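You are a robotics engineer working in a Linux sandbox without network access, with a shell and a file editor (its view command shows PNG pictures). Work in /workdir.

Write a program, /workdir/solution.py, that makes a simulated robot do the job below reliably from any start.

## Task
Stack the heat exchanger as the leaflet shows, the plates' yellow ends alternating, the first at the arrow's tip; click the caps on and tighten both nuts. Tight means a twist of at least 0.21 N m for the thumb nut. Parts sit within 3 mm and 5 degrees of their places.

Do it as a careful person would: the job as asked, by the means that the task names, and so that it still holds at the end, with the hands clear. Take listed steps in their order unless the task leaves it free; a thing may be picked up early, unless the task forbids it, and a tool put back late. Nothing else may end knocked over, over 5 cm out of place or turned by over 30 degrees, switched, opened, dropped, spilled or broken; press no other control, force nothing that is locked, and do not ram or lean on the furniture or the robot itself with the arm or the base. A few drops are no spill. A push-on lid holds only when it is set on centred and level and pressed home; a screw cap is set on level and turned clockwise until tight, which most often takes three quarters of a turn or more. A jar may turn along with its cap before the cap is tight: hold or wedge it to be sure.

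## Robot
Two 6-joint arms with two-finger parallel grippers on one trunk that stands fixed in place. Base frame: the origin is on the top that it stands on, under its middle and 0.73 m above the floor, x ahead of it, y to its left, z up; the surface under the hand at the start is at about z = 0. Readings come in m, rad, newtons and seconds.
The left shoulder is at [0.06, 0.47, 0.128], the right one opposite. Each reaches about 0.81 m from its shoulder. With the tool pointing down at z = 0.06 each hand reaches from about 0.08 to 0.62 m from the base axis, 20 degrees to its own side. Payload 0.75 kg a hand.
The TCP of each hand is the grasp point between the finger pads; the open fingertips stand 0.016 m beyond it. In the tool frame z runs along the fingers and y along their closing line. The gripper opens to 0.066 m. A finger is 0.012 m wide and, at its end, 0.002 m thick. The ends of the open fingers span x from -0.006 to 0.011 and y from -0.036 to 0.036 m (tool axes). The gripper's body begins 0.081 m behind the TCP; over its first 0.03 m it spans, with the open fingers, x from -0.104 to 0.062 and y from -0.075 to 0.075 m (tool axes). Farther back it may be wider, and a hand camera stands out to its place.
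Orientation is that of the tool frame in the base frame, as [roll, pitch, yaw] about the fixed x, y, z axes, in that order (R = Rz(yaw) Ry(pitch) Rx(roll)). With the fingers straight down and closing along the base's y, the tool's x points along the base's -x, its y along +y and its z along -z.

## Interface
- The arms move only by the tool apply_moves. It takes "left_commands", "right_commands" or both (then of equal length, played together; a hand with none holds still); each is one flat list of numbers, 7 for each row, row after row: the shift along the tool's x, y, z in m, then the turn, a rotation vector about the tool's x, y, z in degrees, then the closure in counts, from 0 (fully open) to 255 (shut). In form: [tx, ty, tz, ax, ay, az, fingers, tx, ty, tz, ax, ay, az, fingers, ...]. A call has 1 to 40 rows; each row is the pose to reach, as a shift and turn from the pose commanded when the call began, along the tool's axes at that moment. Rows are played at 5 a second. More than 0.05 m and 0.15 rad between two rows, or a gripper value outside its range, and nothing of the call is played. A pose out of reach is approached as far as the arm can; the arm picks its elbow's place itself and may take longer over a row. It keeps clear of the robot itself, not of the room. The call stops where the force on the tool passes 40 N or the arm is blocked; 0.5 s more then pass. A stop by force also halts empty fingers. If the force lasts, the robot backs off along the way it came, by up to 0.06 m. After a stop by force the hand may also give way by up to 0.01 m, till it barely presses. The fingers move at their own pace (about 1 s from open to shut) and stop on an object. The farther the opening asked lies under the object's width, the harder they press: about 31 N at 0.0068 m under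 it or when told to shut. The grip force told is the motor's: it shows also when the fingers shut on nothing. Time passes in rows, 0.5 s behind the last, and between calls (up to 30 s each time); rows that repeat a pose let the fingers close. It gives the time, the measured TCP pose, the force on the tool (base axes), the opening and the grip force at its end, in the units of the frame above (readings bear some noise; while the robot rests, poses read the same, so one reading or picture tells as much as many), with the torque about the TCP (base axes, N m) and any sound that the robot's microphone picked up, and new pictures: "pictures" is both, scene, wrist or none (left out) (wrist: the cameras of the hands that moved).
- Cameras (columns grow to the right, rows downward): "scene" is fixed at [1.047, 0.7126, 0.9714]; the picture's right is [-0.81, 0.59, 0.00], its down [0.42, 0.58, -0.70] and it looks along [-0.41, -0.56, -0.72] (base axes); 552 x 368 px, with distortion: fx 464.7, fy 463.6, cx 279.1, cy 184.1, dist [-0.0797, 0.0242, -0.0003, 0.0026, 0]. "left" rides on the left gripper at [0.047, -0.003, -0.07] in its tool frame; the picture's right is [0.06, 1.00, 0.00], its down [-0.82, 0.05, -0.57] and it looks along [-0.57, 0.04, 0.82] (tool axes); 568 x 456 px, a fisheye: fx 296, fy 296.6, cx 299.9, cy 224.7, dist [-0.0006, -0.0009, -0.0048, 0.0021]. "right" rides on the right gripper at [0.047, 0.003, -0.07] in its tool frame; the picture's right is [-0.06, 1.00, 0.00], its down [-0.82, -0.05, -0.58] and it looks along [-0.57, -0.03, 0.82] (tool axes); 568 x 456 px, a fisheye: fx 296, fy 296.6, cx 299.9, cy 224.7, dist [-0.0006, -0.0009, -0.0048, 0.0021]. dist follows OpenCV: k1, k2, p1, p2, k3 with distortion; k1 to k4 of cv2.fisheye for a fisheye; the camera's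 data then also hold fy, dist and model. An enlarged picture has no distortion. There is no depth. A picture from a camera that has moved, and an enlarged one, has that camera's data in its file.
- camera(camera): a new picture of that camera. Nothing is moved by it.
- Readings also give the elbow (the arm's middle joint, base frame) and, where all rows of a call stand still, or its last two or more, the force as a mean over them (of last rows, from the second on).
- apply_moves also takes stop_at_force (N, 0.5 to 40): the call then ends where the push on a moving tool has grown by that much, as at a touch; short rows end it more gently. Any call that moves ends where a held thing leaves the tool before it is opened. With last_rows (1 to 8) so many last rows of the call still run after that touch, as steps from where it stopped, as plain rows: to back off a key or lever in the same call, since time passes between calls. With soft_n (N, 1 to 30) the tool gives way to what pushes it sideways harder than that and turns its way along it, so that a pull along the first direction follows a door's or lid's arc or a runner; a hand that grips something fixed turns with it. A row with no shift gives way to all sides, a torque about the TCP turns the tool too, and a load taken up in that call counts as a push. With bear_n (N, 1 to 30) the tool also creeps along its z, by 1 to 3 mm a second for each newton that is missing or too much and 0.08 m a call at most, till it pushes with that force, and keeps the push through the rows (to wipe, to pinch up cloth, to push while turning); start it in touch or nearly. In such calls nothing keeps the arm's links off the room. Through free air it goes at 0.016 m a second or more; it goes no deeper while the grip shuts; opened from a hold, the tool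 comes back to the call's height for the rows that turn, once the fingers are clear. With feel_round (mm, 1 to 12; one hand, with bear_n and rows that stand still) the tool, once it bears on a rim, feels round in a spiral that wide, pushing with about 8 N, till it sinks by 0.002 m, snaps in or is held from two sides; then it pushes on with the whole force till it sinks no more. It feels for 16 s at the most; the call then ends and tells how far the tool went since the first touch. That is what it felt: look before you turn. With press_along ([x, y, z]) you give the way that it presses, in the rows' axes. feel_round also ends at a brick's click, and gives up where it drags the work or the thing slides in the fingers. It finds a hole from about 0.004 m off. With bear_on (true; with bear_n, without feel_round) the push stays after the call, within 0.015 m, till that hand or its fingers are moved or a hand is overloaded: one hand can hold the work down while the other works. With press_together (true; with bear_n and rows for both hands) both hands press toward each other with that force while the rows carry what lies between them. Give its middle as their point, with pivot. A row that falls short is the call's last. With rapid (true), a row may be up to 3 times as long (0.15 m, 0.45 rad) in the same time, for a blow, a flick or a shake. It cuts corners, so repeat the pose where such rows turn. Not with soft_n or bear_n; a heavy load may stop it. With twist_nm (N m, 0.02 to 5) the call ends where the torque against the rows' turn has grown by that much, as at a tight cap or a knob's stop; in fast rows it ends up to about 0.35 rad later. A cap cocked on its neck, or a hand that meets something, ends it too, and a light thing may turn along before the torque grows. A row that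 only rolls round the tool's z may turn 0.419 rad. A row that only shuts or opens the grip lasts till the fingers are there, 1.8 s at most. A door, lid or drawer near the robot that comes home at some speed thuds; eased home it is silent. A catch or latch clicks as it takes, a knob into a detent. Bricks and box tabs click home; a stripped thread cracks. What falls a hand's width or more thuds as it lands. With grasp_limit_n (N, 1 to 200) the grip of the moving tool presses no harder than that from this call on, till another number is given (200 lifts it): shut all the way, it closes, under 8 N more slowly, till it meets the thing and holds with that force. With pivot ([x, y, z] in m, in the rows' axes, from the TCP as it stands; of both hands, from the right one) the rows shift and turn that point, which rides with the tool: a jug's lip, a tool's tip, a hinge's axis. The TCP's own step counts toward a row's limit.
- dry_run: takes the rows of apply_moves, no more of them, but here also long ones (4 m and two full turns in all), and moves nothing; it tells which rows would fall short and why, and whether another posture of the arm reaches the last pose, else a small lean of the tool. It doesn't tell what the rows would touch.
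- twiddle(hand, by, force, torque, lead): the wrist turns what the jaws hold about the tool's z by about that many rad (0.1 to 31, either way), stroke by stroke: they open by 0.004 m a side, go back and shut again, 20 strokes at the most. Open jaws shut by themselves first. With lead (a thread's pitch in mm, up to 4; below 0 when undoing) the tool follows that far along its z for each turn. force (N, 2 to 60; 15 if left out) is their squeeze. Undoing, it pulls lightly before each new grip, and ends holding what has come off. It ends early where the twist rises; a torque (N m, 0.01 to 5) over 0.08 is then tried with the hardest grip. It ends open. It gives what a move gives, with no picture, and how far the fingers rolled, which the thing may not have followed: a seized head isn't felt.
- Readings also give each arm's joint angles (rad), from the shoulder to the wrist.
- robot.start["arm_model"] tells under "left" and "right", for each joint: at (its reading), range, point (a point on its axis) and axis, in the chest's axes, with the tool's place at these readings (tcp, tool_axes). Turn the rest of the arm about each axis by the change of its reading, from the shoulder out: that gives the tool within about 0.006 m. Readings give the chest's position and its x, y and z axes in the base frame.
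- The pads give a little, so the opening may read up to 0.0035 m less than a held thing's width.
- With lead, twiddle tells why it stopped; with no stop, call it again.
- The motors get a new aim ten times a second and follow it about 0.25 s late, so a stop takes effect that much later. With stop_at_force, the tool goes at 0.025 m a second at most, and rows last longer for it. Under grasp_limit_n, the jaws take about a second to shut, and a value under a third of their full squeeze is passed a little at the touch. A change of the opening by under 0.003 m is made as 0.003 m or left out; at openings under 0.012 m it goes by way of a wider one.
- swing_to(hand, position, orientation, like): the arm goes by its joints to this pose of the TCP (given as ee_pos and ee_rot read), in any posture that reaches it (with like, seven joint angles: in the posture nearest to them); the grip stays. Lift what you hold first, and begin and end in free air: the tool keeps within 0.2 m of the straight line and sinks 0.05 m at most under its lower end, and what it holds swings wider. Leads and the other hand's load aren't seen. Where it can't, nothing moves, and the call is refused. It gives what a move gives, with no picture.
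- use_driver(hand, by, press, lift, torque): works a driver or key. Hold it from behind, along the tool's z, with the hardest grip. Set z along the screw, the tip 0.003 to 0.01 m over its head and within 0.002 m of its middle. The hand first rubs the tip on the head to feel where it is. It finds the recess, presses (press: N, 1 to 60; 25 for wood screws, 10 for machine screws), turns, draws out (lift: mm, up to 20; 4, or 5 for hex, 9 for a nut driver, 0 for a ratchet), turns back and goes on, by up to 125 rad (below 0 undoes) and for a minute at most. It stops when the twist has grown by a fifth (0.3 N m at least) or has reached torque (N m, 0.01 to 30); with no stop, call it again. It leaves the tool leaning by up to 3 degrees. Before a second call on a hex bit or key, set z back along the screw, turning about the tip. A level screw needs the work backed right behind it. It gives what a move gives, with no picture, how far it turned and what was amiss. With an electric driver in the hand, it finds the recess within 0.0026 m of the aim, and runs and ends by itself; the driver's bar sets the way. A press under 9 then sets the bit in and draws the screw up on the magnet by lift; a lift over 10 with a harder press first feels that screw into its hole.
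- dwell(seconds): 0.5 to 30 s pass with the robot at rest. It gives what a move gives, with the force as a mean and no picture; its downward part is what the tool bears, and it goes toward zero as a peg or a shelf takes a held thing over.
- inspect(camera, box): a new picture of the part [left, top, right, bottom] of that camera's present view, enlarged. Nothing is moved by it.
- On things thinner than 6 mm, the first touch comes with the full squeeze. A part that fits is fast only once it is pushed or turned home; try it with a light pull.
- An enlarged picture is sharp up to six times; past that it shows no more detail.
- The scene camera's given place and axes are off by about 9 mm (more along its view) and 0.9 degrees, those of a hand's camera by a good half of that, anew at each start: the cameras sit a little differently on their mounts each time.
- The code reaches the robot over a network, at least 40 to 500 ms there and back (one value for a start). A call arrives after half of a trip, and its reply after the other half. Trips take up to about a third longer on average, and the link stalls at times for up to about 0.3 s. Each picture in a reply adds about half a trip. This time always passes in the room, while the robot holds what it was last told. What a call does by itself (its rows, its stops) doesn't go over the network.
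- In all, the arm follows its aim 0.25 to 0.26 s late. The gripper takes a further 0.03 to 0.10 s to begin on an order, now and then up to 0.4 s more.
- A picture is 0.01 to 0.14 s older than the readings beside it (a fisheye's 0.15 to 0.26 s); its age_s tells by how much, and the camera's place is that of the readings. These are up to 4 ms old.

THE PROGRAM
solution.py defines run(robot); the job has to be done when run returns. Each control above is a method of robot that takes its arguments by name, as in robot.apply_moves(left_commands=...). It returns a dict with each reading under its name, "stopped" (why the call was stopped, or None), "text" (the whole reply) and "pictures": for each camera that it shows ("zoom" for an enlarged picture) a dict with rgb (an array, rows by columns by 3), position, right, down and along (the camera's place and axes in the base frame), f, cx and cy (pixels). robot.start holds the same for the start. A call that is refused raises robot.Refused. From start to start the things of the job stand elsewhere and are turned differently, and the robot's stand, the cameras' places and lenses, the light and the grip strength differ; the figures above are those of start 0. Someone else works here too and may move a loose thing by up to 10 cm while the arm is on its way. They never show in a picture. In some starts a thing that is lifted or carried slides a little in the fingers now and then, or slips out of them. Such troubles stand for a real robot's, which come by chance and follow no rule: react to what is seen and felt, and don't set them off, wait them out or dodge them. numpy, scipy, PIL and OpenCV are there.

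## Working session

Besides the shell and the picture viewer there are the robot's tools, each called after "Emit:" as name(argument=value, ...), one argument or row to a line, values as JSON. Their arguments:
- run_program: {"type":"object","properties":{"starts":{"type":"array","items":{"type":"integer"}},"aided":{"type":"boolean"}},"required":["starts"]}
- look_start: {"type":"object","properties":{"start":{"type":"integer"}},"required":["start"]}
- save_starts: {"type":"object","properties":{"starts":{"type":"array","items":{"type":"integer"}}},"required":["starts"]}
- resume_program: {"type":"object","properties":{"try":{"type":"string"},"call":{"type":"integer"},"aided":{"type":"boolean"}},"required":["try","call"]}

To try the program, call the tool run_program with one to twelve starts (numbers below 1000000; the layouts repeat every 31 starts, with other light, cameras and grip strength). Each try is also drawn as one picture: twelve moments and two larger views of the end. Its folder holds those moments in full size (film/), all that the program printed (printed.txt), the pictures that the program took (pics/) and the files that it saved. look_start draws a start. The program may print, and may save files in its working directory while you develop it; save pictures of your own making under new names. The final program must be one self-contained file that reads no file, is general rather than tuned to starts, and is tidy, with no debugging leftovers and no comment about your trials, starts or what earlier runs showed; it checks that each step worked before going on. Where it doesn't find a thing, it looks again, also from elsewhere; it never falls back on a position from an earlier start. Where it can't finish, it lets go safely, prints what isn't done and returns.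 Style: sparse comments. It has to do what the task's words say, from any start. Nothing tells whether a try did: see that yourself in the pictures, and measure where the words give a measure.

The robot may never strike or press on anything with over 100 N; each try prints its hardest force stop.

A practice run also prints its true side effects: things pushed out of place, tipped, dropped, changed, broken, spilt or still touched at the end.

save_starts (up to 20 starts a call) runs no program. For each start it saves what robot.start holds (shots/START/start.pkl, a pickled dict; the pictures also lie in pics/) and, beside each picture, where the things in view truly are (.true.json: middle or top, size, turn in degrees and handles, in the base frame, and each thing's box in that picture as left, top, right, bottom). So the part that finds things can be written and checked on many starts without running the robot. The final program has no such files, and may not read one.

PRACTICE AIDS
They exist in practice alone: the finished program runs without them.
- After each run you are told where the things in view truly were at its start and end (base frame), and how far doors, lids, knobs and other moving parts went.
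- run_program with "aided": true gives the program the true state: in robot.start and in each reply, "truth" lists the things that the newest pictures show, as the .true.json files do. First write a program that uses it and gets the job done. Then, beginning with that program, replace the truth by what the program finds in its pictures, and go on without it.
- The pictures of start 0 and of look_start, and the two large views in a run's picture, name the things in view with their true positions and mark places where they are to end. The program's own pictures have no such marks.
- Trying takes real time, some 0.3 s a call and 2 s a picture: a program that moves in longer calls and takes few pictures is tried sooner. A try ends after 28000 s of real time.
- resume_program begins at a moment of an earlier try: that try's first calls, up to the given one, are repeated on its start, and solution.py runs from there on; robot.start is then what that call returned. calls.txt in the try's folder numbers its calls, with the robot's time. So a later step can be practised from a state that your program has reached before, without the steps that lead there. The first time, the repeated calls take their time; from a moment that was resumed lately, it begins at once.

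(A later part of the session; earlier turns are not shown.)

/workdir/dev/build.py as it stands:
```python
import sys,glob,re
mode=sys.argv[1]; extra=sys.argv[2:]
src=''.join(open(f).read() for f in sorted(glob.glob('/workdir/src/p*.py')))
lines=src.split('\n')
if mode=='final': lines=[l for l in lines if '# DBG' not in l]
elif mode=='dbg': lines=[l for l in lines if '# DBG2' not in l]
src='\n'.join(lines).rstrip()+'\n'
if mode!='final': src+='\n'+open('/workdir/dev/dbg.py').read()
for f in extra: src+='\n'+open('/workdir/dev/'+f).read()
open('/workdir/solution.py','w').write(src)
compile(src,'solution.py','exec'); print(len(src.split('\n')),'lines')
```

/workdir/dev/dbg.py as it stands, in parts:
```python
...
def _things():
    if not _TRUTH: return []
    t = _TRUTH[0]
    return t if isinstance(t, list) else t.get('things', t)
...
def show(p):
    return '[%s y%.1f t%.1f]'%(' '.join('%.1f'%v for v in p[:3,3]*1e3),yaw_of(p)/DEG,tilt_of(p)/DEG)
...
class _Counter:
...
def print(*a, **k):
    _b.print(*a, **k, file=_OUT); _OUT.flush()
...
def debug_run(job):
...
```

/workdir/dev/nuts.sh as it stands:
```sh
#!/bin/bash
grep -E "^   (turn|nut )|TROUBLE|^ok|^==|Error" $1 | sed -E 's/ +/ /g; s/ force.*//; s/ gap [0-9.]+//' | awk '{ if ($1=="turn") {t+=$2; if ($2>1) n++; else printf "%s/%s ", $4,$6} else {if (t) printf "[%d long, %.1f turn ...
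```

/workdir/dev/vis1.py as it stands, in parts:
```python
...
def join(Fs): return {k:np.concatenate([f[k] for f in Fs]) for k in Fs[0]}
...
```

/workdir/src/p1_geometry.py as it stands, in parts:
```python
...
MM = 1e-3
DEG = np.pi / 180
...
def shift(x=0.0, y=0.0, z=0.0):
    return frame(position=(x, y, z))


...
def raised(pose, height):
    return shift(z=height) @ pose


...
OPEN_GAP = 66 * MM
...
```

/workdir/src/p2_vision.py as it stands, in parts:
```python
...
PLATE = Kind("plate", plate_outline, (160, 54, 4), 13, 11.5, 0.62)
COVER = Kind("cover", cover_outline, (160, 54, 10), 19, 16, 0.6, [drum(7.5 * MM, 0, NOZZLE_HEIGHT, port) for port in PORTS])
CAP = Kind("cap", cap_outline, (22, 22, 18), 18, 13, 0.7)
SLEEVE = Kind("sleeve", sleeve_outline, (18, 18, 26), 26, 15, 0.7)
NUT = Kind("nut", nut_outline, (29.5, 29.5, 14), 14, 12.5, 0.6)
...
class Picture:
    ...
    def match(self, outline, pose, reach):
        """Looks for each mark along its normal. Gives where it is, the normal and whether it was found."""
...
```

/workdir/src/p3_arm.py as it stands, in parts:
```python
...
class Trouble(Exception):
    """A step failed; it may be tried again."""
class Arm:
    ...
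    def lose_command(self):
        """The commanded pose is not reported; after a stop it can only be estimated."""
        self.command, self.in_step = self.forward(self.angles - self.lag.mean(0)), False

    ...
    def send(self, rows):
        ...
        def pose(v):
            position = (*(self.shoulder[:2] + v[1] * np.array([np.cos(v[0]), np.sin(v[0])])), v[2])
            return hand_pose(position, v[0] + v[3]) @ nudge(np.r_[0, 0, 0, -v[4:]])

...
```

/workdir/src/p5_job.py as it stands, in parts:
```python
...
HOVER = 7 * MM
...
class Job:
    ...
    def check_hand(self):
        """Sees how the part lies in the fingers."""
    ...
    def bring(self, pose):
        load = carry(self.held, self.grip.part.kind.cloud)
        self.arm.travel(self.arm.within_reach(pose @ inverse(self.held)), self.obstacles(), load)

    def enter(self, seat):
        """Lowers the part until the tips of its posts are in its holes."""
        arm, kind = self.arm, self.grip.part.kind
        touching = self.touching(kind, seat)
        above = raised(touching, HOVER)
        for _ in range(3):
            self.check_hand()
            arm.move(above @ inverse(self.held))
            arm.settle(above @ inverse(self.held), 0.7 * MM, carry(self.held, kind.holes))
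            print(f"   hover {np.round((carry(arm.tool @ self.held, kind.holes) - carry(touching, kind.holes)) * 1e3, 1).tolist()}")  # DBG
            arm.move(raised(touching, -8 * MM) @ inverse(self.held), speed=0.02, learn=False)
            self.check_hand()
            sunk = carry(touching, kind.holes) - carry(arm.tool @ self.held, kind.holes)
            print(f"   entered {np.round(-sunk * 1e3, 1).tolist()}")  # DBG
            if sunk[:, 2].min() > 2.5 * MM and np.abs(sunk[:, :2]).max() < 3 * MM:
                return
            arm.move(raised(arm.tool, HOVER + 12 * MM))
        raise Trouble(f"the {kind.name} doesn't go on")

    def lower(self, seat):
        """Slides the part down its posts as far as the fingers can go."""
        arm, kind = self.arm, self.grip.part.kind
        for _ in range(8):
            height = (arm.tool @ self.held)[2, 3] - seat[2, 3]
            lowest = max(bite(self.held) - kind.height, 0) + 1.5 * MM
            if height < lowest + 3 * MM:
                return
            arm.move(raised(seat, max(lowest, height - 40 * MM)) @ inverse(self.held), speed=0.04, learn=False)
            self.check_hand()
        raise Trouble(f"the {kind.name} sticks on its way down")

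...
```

View /workdir/runs/031_start113/film.png

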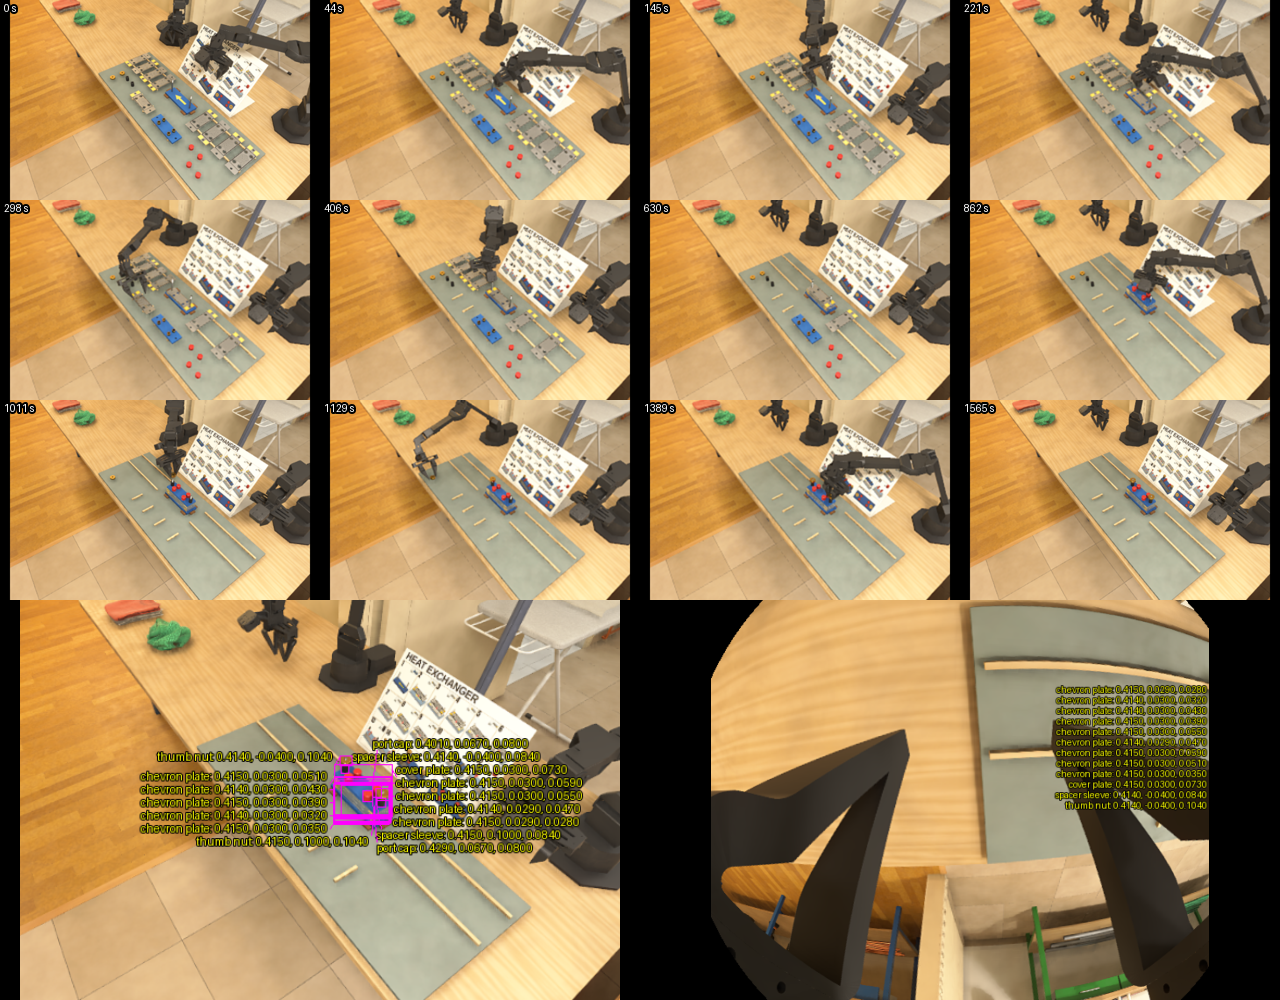

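```bash
cd /workdir && dev/nuts.sh runs/031_start117/out.txt; dev/nuts.sh runs/031_start118/out.txt; echo; awk '/^plate 2:/{on=1} /^plate 3:/{on=0} on' runs/031_start113/out.txt | cut -c1-175
```

```text
 nut [419.2 -46.0 118.5 y-90.6 t0.2] 0.9 play 7.3 stretch 0.5913 
0.01/0.0 0.06/0.0 0.04/0.0 0.07/0.0 0.04/0.0 0.07/0.0 0.02/0.0 0.03/0.0 0.02/0.0 0.07/0.0 0.02/0.1 0.03/0.0 0.04/0.1 0.04/0.1 0.07/0.0 0.05/0.0 0.04/0.0 0.11/0.0 0.07/0.0 0.11/0.0 0.17/0.0 0.17/0.0 0.14/0.0 0.19/0.0 0.18/0.0 0.22/0.1 0.24/0.1 0.29/0.0 0.30/0.2 0.31/0.4 0.14/0.6 0.32/0.3 0.36/0.2 0.39/0.3 [19 long, 5.6 turns]
 nut [418.7 -46.5 112.0 y-90.6 t0.1] 0.83 play 0.7 stretch 0.5910 
 nut [418.5 93.4 118.0 y-90.7 t0.3] 0.94 play 7.0 stretch 0.5613 
0.03/0.1 0.01/0.1 0.04/0.0 0.04/0.1 0.02/0.0 0.06/0.0 0.05/0.1 0.05/0.1 0.04/0.0 0.02/0.1 0.03/0.0 0.04/0.1 0.06/0.0 0.04/0.1 0.04/0.1 0.04/0.4 0.04/0.0 0.06/0.1 0.02/0.1 0.06/0.0 0.00/0.1 0.03/0.1 0.06/0.1 0.04/0.0 -0.00/0.1 0.02/0.1 0.04/0.1 0.05/0.1 0.03/0.1 0.05/0.1 -0.00/0.1 0.02/0.4 0.07/0.1 0.09/0.1 0.10/0.0 0.12/0.4 0.12/0.2 0.16/0.1 0.17/0.2 0.17/0.1 0.28/0.1 0.25/0.1 0.28/0.1 0.28/0.2 0.26/0.3 0.35/0.1 0.39/0.1 [18 long, 5.6 turns]
 nut [418.4 93.6 111.4 y-90.7 t0.1] 0.86 play 0.4 stretch 0.5620 
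 nut [419.7 -36.2 118.5 y-89.6 t0.3] 0.82 play 6.6 stretch 0.5919 
0.05/0.2 0.07/0.0 0.04/0.0 0.05/0.1 0.07/0.1 0.04/0.1 0.07/0.0 0.04/0.1 0.04/0.1 0.07/0.0 0.06/0.0 0.05/0.1 0.05/0.1 0.04/0.0 0.07/0.1 0.02/0.1 0.07/0.1 0.05/0.2 0.05/0.1 0.05/0.0 0.03/0.3 0.06/0.1 0.04/0.1 0.00/0.0 0.03/0.2 0.05/0.1 0.05/0.1 0.05/0.1 0.02/0.1 0.06/0.1 0.04/0.1 0.04/0.3 0.04/0.1 0.03/0.0 0.01/0.1 0.03/0.0 0.06/0.2 0.04/0.1 0.04/0.1 0.07/0.1 0.03/0.0 0.06/0.1 0.08/0.4 0.08/0.1 0.08/0.0 0.10/0.1 0.07/0.0 0.10/0.1 0.10/0.1 0.09/0.1 0.10/0.2 0.12/0.0 0.11/0.1 0.13/0.0 0.15/0.1 0.13/0.1 0.17/0.1 0.18/0.2 0.17/0.1 0.15/0.0 0.17/0.1 0.18/0.1 0.21/0.1 0.17/0.1 0.24/0.0 0.22/0.0 0.23/0.0 0.27/0.1 0.24/0.1 0.23/0.1 0.26/0.0 0.29/0.0 0.30/0.0 0.28/0.1 0.34/0.0 0.30/0.0 0.34/0.0 0.36/0.0 0.36/0.0 0.36/0.1 0.33/0.5 0.41/0.1 [17 long, 6.1 turns]
 nut [419.3 -36.7 111.6 y-89.6 t0.4] 0.76 play -0.3 stretch 0.5918 
 nut [416.9 103.0 119.0 y-89.1 t0.3] 0.92 play 6.9 stretch 0.5542 
0.05/0.0 0.01/0.2 0.03/0.1 0.03/0.1 0.07/0.1 0.06/0.0 0.03/0.1 0.03/0.0 0.03/0.0 0.00/0.1 0.02/0.0 0.01/0.1 0.02/0.0 0.06/0.0 0.00/0.2 0.03/0.0 0.05/0.0 0.03/0.1 0.04/0.0 0.05/0.0 0.02/0.1 0.05/0.1 0.04/0.0 0.04/0.1 0.03/0.0 0.05/0.0 0.03/0.1 0.03/0.0 -0.00/0.2 -0.02/0.1 0.04/0.0 0.03/0.1 0.02/0.0 0.05/0.1 0.06/0.1 0.07/0.1 0.07/0.1 0.05/0.1 0.05/0.1 0.08/0.0 0.11/0.5 0.12/0.1 0.11/0.1 0.12/0.1 0.13/0.1 0.16/0.1 0.11/0.2 0.15/0.1 0.16/0.1 0.13/0.2 0.14/0.0 0.19/0.2 0.15/0.2 0.21/0.1 0.18/0.1 0.24/0.1 0.25/0.0 0.20/0.1 0.22/0.1 0.25/0.1 0.26/0.0 0.26/0.1 0.24/0.1 0.27/0.1 0.29/0.0 0.31/0.1 0.31/0.0 0.33/0.2 0.39/0.1 [18 long, 6.1 turns]
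 nut [415.9 104.1 111.5 y-89.1 t0.1] 0.85 play -0.6 stretch 0.5550 

plate 2: right cost 80 [590.0 -68.9 23.5 y-90.1 t0.0] lean 36 t=151.7
   before grip [590.3 -67.7 24.8 y-89.8 t0.3] -> [590.0 -68.0 24.1 y-89.8 t0.1] s0.92 v0.89
   gripped gap 53.0 force [3.28 0.57 6.68] off [-0.9  1.2  0.1 -3.  11.   4.3]
   in hand [-0.4 -0.3  0.4  6.  -8.1 12. ] s0.99 v0.76 bite 12.4 gap 53.0 force [3.46 3.24 0.36]
   hover [[-0.1, 0.0, 4.8], [-0.1, 0.0, 3.8]]
   in hand [-0.   0.  -0.2  0.5 -7.6 -0.5] s0.96 v0.76 bite 12.4 gap 53.0 force [0.67 1.22 1.24]
   entered [[-0.2, -0.5, -5.7], [-0.3, -0.5, -6.1]]
   in hand [-0.   0.  -0.1 -0.9 -4.4 -0.3] s0.97 v0.77 bite 12.5 gap 53.0 force [1.   1.31 1.17]
   in hand [-0.  -0.  -0.   0.2 -0.7 -0.1] s0.96 v0.77 bite 12.5 gap 53.0 force [-0.15 -0.79  4.57]
   in hand [-0.   0.  -0.  -0.1  0.   0. ] s0.96 v0.77 bite 12.5 gap 53.0 force [-3.64 -2.98  3.4 ]
   in hand [ 0.  -0.   0.   0.3 -0.1 -0.1] s0.96 v0.77 bite 12.5 gap 53.0 force [0.44 0.06 4.78]
   in hand [ 0.   0.   0.   0.4  0.1 -0.1] s0.95 v0.77 bite 12.5 gap 53.0 force [-0.92 -0.02  4.87]
   in hand [-0.  -0.  -0.  -0.9 -0.4  0.1] s0.96 v0.77 bite 12.5 gap 53.0 force [-1.49 -1.31  8.33]
   in hand [ 0.   0.   0.   0.8  0.3 -0.1] s0.95 v0.77 bite 12.5 gap 53.0 force [1.78 2.08 6.92]
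   in hand [-0.   0.  -0.  -0.3 -0.3 -0. ] s0.96 v0.77 bite 12.5 gap 53.0 force [-1.24 -0.68  2.66]
TROUBLE call 128 t=282 pic 50 step 2 right at [425.6 -1.4 50.4 y89.7 t142.6]: the plate sticks on its way down
   in hand [ -0.    0.   -0.4  -1.3 -16.7  -0.5] s0.90 v0.78 bite 12.5 gap 53.0 force [1.61 0.99 0.83]
## state 139_cleared t=301.1
plate 2: right cost 85 [592.0 -67.1 24.4 y-89.8 t0.2] lean 36 t=301.1
   before grip [591.9 -67.3 24.6 y-89.9 t0.2] -> [591.6 -67.5 24.7 y-89.9 t0.4] s0.92 v0.94
   gripped gap 53.0 force [-0.32 -0.59  3.44] off [-0.6 -0.7  0.8  1.9  4.   1. ]
   in hand [-0.1  0.1  1.4  0.8 -1.5 -8.8] s0.96 v0.76 bite 12.4 gap 53.0 force [ 3.64  3.29 -0.04]
   hover [[-0.0, -0.5, 7.1], [0.2, -0.5, 7.2]]
   in hand [-0.  -0.  -0.1 -0.3 -2.4  0.3] s0.96 v0.77 bite 12.4 gap 53.0 force [0.99 0.86 1.12]
   entered [[0.9, 0.1, -7.4], [1.4, 0.1, -7.5]]
   in hand [  2.1   0.    2.3   0.2 -39.2  -4.8] s0.96 v0.78 bite 15.6 gap 52.8 force [ -7.44 -11.57  21.82]
   in hand [  1.7   0.1   4.2   9.7 -66.5   2. ] s0.95 v0.78 bite 21.0 gap 50.8 force [0.48 1.98 0.61]
   in hand [  0.8   0.2  -0.1 -11.3 -14.1 -11.8] s0.96 v0.79 bite 21.2 gap 50.8 force [-4.06 -4.75 14.47]
   in hand [  0.7   0.1  -0.3  -5.  -15.5  -6.5] s0.96 v0.81 bite 21.2 gap 50.8 force [-3.76 -4.48 15.  ]
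   in hand [ 0.4  0.1 -0.1 -1.2 -8.5 -6.4] s0.96 v0.80 bite 21.2 gap 50.8 force [-5.9  -6.13 10.81]
   in hand [ 0.7  0.1  0.1 -5.9 -2.1 -3.1] s0.96 v0.81 bite 21.4 gap 51.0 force [-5.31 -6.32 14.78]
   in hand [ 0.4  0.1  0.1 -3.  -2.6 -5.2] s0.95 v0.81 bite 21.5 gap 51.0 force [-5.1  -5.62  9.86]
   in hand [ 0.4  0.   0.2  0.7 -3.3 -2.9] s0.96 v0.80 bite 21.8 gap 50.8 force [-4.48 -5.32 10.88]
TROUBLE call 170 t=341 pic 64 step 2 right at [426.9 8.6 56.7 y94.8 t134.1]: the plate sticks on its way down
   in hand [ 0.3 -0.2  0.2 -7.1 -9.3  6.8] s0.91 v0.80 bite 22.1 gap 50.6 force [1.62 0.7  0.35]
## state 181_cleared t=359.1
plate 2: right cost 89 [596.2 -66.1 24.9 y-90.0 t0.1] lean 36 t=359.1
   before grip [595.4 -66.5 24.6 y-90.0 t0.1] -> [595.8 -66.3 24.9 y-90.0 t0.2] s0.90 v0.87
   gripped gap 53.0 force [-3.87 -2.15  2.35] off [ 0.  -0.2  1.1  4.1  3.6  0.9]
   in hand [ 0.5 -0.  -0.3 -1.  -1.4 -1.9] s0.98 v0.77 bite 12.2 gap 53.0 force [2.89 2.49 0.78]
   hover [[-0.3, 0.3, 6.2], [-0.4, 0.3, 6.1]]
   in hand [ 0.   0.   0.   0.7 -0.2 -0.2] s0.96 v0.77 bite 12.2 gap 53.0 force [0.86 1.   1.11]
   entered [[0.5, 0.3, -7.8], [-0.4, 0.3, -8.2]]
   in hand [-0.  -0.  -0.1  0.3 -4.9  0.1] s0.96 v0.78 bite 12.3 gap 53.0 force [0.93 1.28 0.93]
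   in hand [-0.  -0.  -0.  -0.4 -1.3  0.1] s0.96 v0.78 bite 12.3 gap 53.0 force [-1.03 -2.16  7.96]
   in hand [-0.   0.  -0.  -0.4 -0.3  0.1] s0.96 v0.78 bite 12.3 gap 53.0 force [ 3.77  3.87 -0.6 ]
   placed [-0.8  1.3  0.8  3.9 -4.9  1. ] 0.99
## state 205_done t=394.5
```

```bash
cd /workdir && awk '/^nut 16:/{on=1} /^nut 17:/{on=0} on' runs/031_start113/out.txt | cut -c1-150;  awk '/^nut 16:/{on=1} /^nut 17:/{on=0} on' runs/031_start119/out.txt | cut -c1-150 | head -20; head -4 runs/031_start113/out.txt; grep "   base" runs/031_start113/out.txt runs/031_start119/out.txt
```

```text
nut 16: right cost 17 [566.5 -323.1 25.6 y15.0 t0.4] lean 8 t=965.6
   before grip [565.8 -324.7 25.2 y15.0 t0.3] -> [565.9 -324.6 25.1 y15.0 t0.3] s0.78 v1.00
   gripped gap 27.3 force [1.88 0.82 5.13] off [ 0.3  2.   1.8 -2.   1.1  0.4]
   in hand [ 0.7 -0.1  2.6  0.  -0.4 -0. ] s0.69 v0.82 bite 14.3 gap 27.3 force [6.89 6.84 1.11]
   hover [[-0.2, -0.3, 5.9]]
   in hand [-0.7 -0.   1.4  0.   0.7 -0. ] s0.73 v0.83 bite 15.8 gap 27.3 force [6.13 6.66 3.11]
   entered [[-0.1, 1.0, 0.4]]
   in hand [ 0.  -0.   0.   0.   0.8 -0. ] s0.78 v0.83 bite 15.8 gap 27.3 force [-5.31 -5.56 -2.43]
   hover [[0.1, 0.1, 6.7]]
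   in hand [-0.   0.  -0.   0.   0.6  0. ] s0.70 v0.83 bite 15.8 gap 27.3 force [5.89 6.69 1.25]
   entered [[0.1, 1.3, -0.9]]
   in hand [ 0.  -0.  -0.   0.   0.7  0. ] s0.78 v0.83 bite 15.7 gap 27.3 force [-4.67 -5.25 -2.25]
   hover [[0.6, -0.2, 5.0]]
   in hand [0.  0.  0.  0.  0.6 0. ] s0.73 v0.83 bite 15.7 gap 27.3 force [5.88 6.71 1.79]
   entered [[0.0, 1.4, -0.0]]
TROUBLE call 552 t=1011 pic 170 step 16 right at [425.4 -43.5 146.3 y90.3 t171.6]: the nut doesn't go on
   in hand [ 0.7  0.  -1.7  0.  -0.2  0. ] s0.73 v0.82 bite 14.1 gap 27.3 force [-1.89 -0.47  0.39]
## state 563_cleared t=1029.8
nut 16: right cost 17 [565.9 -323.7 25.5 y15.0 t0.3] lean 8 t=1029.8
   before grip [565.6 -323.7 25.5 y15.0 t0.2] -> [565.6 -323.4 25.0 y15.0 t0.2] s0.82 v1.00
   gripped gap 27.3 force [-1.29 -0.28  3.61] off [ 0.9 -0.   0.9  0.7  7.2 -2.3]
   in hand [-0.2  0.1 -2.  -0.   0.2  0. ] s0.76 v0.81 bite 11.0 gap 27.3 force [6.16 6.78 1.54]
   hover [[-0.4, -0.4, 7.5]]
   in hand [-0.7 -0.   1.5  0.   1.1 -0. ] s0.79 v0.81 bite 12.4 gap 27.3 force [6.39 6.85 2.07]
   entered [[0.1, 1.3, -0.1]]
   in hand [-0. -0.  0.  0.  1.  0.] s0.78 v0.81 bite 12.5 gap 27.3 force [-4.56 -4.67 -2.32]
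   hover [[0.3, -0.3, 6.8]]
   in hand [ 0.  0. -0.  0.  1.  0.] s0.83 v0.81 bite 12.5 gap 27.3 force [7.27 7.43 3.94]
   entered [[0.1, 1.1, 0.5]]
   in hand [-0.  -0.   0.   0.   0.9  0. ] s0.76 v0.81 bite 12.5 gap 27.3 force [-5.17 -5.42 -2.73]
   hover [[0.3, -0.6, 6.8]]
   in hand [ 0.  0. -0.  0.  1.  0.] s0.83 v0.81 bite 12.5 gap 27.3 force [6.06 6.24 3.63]
   entered [[0.4, 1.3, 0.4]]
TROUBLE call 592 t=1070 pic 180 step 16 right at [425.4 -43.3 148.6 y90.9 t171.0]: the nut doesn't go on
   in hand [ 0.8  0.  -4.8  0.  -0.2  0. ] s0.67 v0.81 bite 7.7 gap 27.3 force [1.77 0.98 1.06]
## state 603_cleared t=1088.3
nut 16: right cost 17 [565.7 -323.1 25.4 y15.0 t0.2] lean 8 t=1088.3
   before grip [565.0 -323.5 25.2 y15.0 t0.2] -> [564.8 -323.3 24.9 y15.0 t0.1] s0.85 v1.00
   gripped gap 27.3 force [ 5.21  1.13 -0.35] off [ 0.3 -0.6  0.6  3.   0.1 -0.4]
   in hand [ 0.1  0.1 -0.4 -0.  -0.2  0. ] s0.75 v0.82 bite 13.1 gap 27.3 force [6.19 6.43 1.34]
   hover [[0.6, -0.2, 6.2]]
   in hand [ 0.  -0.  -0.1 -0.  -0.2  0. ] s0.80 v0.82 bite 13.1 gap 27.3 force [6.8  7.36 1.23]
   entered [[-0.2, 0.7, -5.0]]
   placed [-1.1  0.7 -0.1 -0.2 -0.1  0. ] 0.67
## state 621_done t=1117.0
nut 16: right cost 13 [548.2 -329.8 26.8 y15.0 t0.2] lean 8 t=834.4
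   before grip [546.4 -331.7 26.5 y15.0 t0.1] -> [546.7 -331.5 25.9 y15.0 t0.1] s0.82 v1.00
   gripped gap 27.4 force [-1.16 -0.59  2.67] off [-0.  -0.1  1.1  2.3 -0.8  0.6]
   in hand [ 0.3 -0.   1.4  0.   0.3 -0. ] s0.90 v0.83 bite 13.3 gap 27.4 force [5.05 6.9  0.94]
   hover [[-0.2, 0.3, 8.0]]
   in hand [ 0.1  0.  -0.1  0.1 -0.5  0. ] s0.86 v0.82 bite 13.2 gap 27.4 force [3.84 6.44 4.55]
   entered [[-0.3, 0.6, 1.0]]
   in hand [-0.  -0.   0.   0.   0.2 -0. ] s0.92 v0.83 bite 13.2 gap 27.4 force [-3.23 -4.53 -1.58]
   hover [[-0.4, 0.3, 7.7]]
   in hand [ 0.1  0.  -0.1  0.  -0.4  0. ] s0.88 v0.82 bite 13.1 gap 27.4 force [3.53 5.98 4.12]
   entered [[-0.3, 0.3, 0.6]]
   in hand [-0.  -0.   0.1  0.   0.2 -0. ] s0.90 v0.85 bite 13.2 gap 27.4 force [-3.91 -5.66 -2.01]
   hover [[-0.4, 0.6, 6.8]]
   in hand [ 0.   0.  -0.1  0.  -0.3  0. ] s0.90 v0.82 bite 13.2 gap 27.4 force [3.4  5.76 3.94]
   entered [[-0.7, 0.9, 0.7]]
TROUBLE call 485 t=878 pic 142 step 16 right at [404.1 -40.8 151.7 y-16.3 t172.1]: the nut doesn't go on
   in hand [ 0.1  0.1 -0.3  0.1 -0.2  0. ] s0.85 v0.83 bite 12.9 gap 27.4 force [0.41 0.02 0.51]
## state 496_cleared t=896.5
nut 16: right cost 13 [547.1 -331.6 26.1 y15.0 t0.1] lean 8 t=896.5
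   before grip [547.0 -331.9 26.0 y15.0 t0.1] -> [547.0 -331.6 25.6 y15.0 t0.1] s0.88 v1.00
   fingers [-3.6 -0.4  3.6 -2.5 10.5  2.5] 0.88
   fingers [11.9  1.9 -4.5  4.4 12.  -4.9] 0.86
   calibration left [ -6.1  13.3 -16.3  33.9 -28.5 -20.8  -2.1  -5.2  -1.5   5.2   0.5  -1.   -3.9  -1.4   2.6  -3. ]
   calibration right [  3.5  13.8 -18.3  -6.  -39.5  15.1 -14.3   9.2   4.1   2.8  -1.9   6.5  10.6 -10.3   7.    8.3]
runs/031_start113/out.txt:   base [ 0.4  0.1 -0.6  0.9  0.1  5. ] s0.90 v0.93
runs/031_start113/out.txt:   base [-0.3  0.3  0.5  0.8 -0.7 -1.1] s0.85 v1.00
runs/031_start119/out.txt:   base [-0.1  0.2 -0.1 -1.7 -1.  -8.3] s0.90 v1.00
runs/031_start119/out.txt:   base [ 0.4  0.4 -0.5  3.5 -0.7  0.9] s0.90 v1.00
```

```bash
cd /workdir && ls shots | head -3; f=$(ls shots/*/pics/*scene*.true.json 2>/dev/null | head -1); [ -z "$f" ] && f=$(find shots -name "*.true.json" | head -1); python3 -c "
import json,sys
t=json.load(open('$f'));t=t if isinstance(t,list) else t.get('things',t)
for x in t[:1]+t[9:]: print(x)
" | cut -c1-260; grep -A4 TROUBLE runs/031_start116/out.txt | cut -c1-160; python3 - <<'E'
import glob,re,collections
c=collections.defaultdict(list)
for f in sorted(glob.glob('/workdir/runs/031_*/out.txt')+glob.glob('/workdir/runs/028_*/out.txt')):
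    k=None
    for l in open(f):
        m=re.match(r'(\w+) (\d+): (\w+) cost',l)
        if m: k=(m[1] if m[1]!='nut' and m[1]!='sleeve' else m[1]+m[2]);c[k].append(0)
        if l.startswith('   entered'): c[k][-1]+=1
for k,v in c.items(): print(k,sorted(collections.Counter(v).items()))
E
```

```text
0
1
10
{'name': 'chevron plate', 'centre': [0.415, -0.13, 0.023], 'size': [0.16, 0.054, 0.004], 'yaw': 180.0, 'tilt': 0, 'foot_top_z': [0.021, 0.025], 'box': [254, 136, 306, 166]}
{'name': 'cover plate', 'centre': [0.58, 0.13, 0.033], 'size': [0.16, 0.054, 0.024], 'yaw': 90.0, 'tilt': 0, 'foot_top_z': [0.021, 0.045], 'box': [263, 205, 317, 255]}
{'name': 'spacer sleeve', 'centre': [0.555, -0.21, 0.025], 'size': [0.018, 0.018, 0.026], 'yaw': 90.0, 'tilt': 0, 'foot_top_z': [0.012, 0.038], 'box': [225, 148, 231, 159]}
{'name': 'spacer sleeve', 'centre': [0.555, -0.265, 0.025], 'size': [0.018, 0.018, 0.026], 'yaw': 90.0, 'tilt': 0, 'foot_top_z': [0.012, 0.038], 'box': [215, 139, 221, 149]}
{'name': 'thumb nut', 'centre': [0.555, -0.325, 0.019], 'size': [0.029, 0.029, 0.014], 'yaw': 90.0, 'tilt': 0, 'foot_top_z': [0.012, 0.026], 'box': [204, 132, 214, 139]}
{'name': 'thumb nut', 'centre': [0.617, -0.325, 0.019], 'size': [0.029, 0.029, 0.014], 'yaw': 90.0, 'tilt': 0, 'foot_top_z': [0.012, 0.026], 'box': [187, 138, 197, 147]}
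{'name': 'port cap', 'centre': [0.55, 0.27, 0.021], 'size': [0.022, 0.022, 0.018], 'yaw': 90.0, 'tilt': 0, 'foot_top_z': [0.012, 0.03], 'box': [328, 255, 338, 266]}
{'name': 'port cap', 'centre': [0.55, 0.325, 0.021], 'size': [0.022, 0.022, 0.018], 'yaw': 90.0, 'tilt': 0, 'foot_top_z': [0.012, 0.03], 'box': [343, 270, 353, 281]}
TROUBLE call 473 t=888 pic 138 step 17 right at [606.0 -237.2 106.1 y-45.8 t140.0]: the right arm was stopped in row 6 (right hand): the held thing left the too
   new nut [624.2 -302.2 26.0 y0.0 t0.2] s0.94
## state 478_cleared t=892.9
nut 17: right cost 43 [624.2 -302.2 26.0 y120.0 t0.2] lean 40 t=892.9
   before grip [624.2 -302.2 26.9 y120.0 t0.3] -> [624.0 -302.1 27.3 y120.0 t0.3] s0.67 v1.00
plate [(0, 7), (1, 212), (2, 5), (3, 3)]
cover [(1, 23), (2, 1)]
cap [(0, 3), (1, 104)]
sleeve14 [(0, 1), (1, 21), (2, 1)]
sleeve15 [(0, 1), (1, 20), (2, 2)]
nut16 [(1, 21), (3, 4)]
nut17 [(0, 1), (1, 17), (2, 5)]
```

```bash
cd /workdir && python3 - <<'E'
p='src/p5_job.py'; s=open(p).read()
def rep(a,b):
    global s
    assert s.count(a)==1,(a,s.count(a))
    s=s.replace(a,b)
rep('''        """Lowers the part until the tips of its posts are in its holes."""
        arm, kind = self.arm, self.grip.part.kind
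        touching = self.touching(kind, seat)
        above = raised(touching, HOVER)
        for _ in range(3):
            self.check_hand()
''','''        """Lowers the part until the tips of its posts are in its holes; after a miss it tries round about."""
        arm, kind = self.arm, self.grip.part.kind
        for aside in [0] + [1.2 * MM * np.exp(1j * angle * DEG) for angle in (0, 120, 240, 60, 180, 300)]:
            touching = shift(np.real(aside), np.imag(aside)) @ self.touching(kind, seat)
            above = raised(touching, HOVER)
            self.check_hand()
''')
rep("            if height < lowest + 3 * MM:","            if height < lowest + (3 + attempt) * MM:")
rep('''        for _ in range(8):
            height =''','''        for attempt in range(8):
            height =''')
open(p,'w').write(s)
E
cat > dev/e18.py <<'E'
# practice only: lets parts fall on their way, to see how they land
import random as _random
def run(robot):
    seed=int(abs(robot.start['left_ee_pos'][0])*1e4+abs(robot.start['right_ee_pos'][1])*1e4)
    rng=_random.Random(seed); kinds=(PLATE,COVER) if seed%2 else (CAP,SLEEVE,NUT)
    job=Job(_Counter(robot)); dropped=set(); bring=job.bring
    _b.print('drops',kinds[0].name)
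    def dropping(pose):
        kind,arm=job.grip.part.kind,job.arm
        if kind not in kinds or len(job.fitted) in dropped: return bring(pose)
        dropped.add(len(job.fitted)); send=arm.send
        def cut(rows):
            arm.send=send; k=rng.randrange(min(len(rows)-1,38))
            rows=[list(r) for r in rows[:k+3]]
            for r in rows[k:]: r[6]=int(np.clip(255*(1-(kind.width+3*MM)/OPEN_GAP),0,255))
            send(rows); arm.closure=rows[-1][6]; arm.lose_command(); job.held=None
            job.robot.dwell(seconds=1.5)
            job.robot.camera(camera='scene')
            things=[x for x in _things() if kind.name in x['name'].replace('cover plate','cover')]
            here=[p.pose[:2,3] for p in job.loose+job.fitted]
            things=[x for x in things if all(np.linalg.norm(np.array(x['centre'][:2])-h)>0.015 for h in here) or x['tilt']>3]
            line=f'DROP {kind.name} {len(job.fitted)} row {k} at {show(arm.tool)}: '+'; '.join(f"{x['centre']} tilt {x['tilt']}" for x in things)
            print(line); raise Trouble('let fall')
        arm.send=cut; bring(pose)
    job.bring=dropping
    step=job.next_step
    job.next_step=lambda: (None,None) if len(job.fitted)>=(10 if PLATE in kinds else 18) else step()
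    global save_state,debug_trouble
    keep=save_state
    def save(j,tag):
        d={k:j.__dict__.pop(k) for k in ('bring','next_step')}; s=[a.__dict__.pop('send',None) for a in j.arms]
        keep(j,tag); j.__dict__.update(d)
    save_state=save
    def debug_trouble(job,trouble):
        line=f'TROUBLE call {job.robot.n} t={job.arm.reply["time_s"]:.0f} pic {len(_LOG)} step {len(job.fitted)} {job.arm.side} at {show(job.arm.tool)}: {str(trouble)[:110]}'
        print(line); save(job,f'{job.robot.n}_trouble')
    debug_run(job)
E
python3 dev/build.py dbg e18.py
```

```text
1561 lines
```

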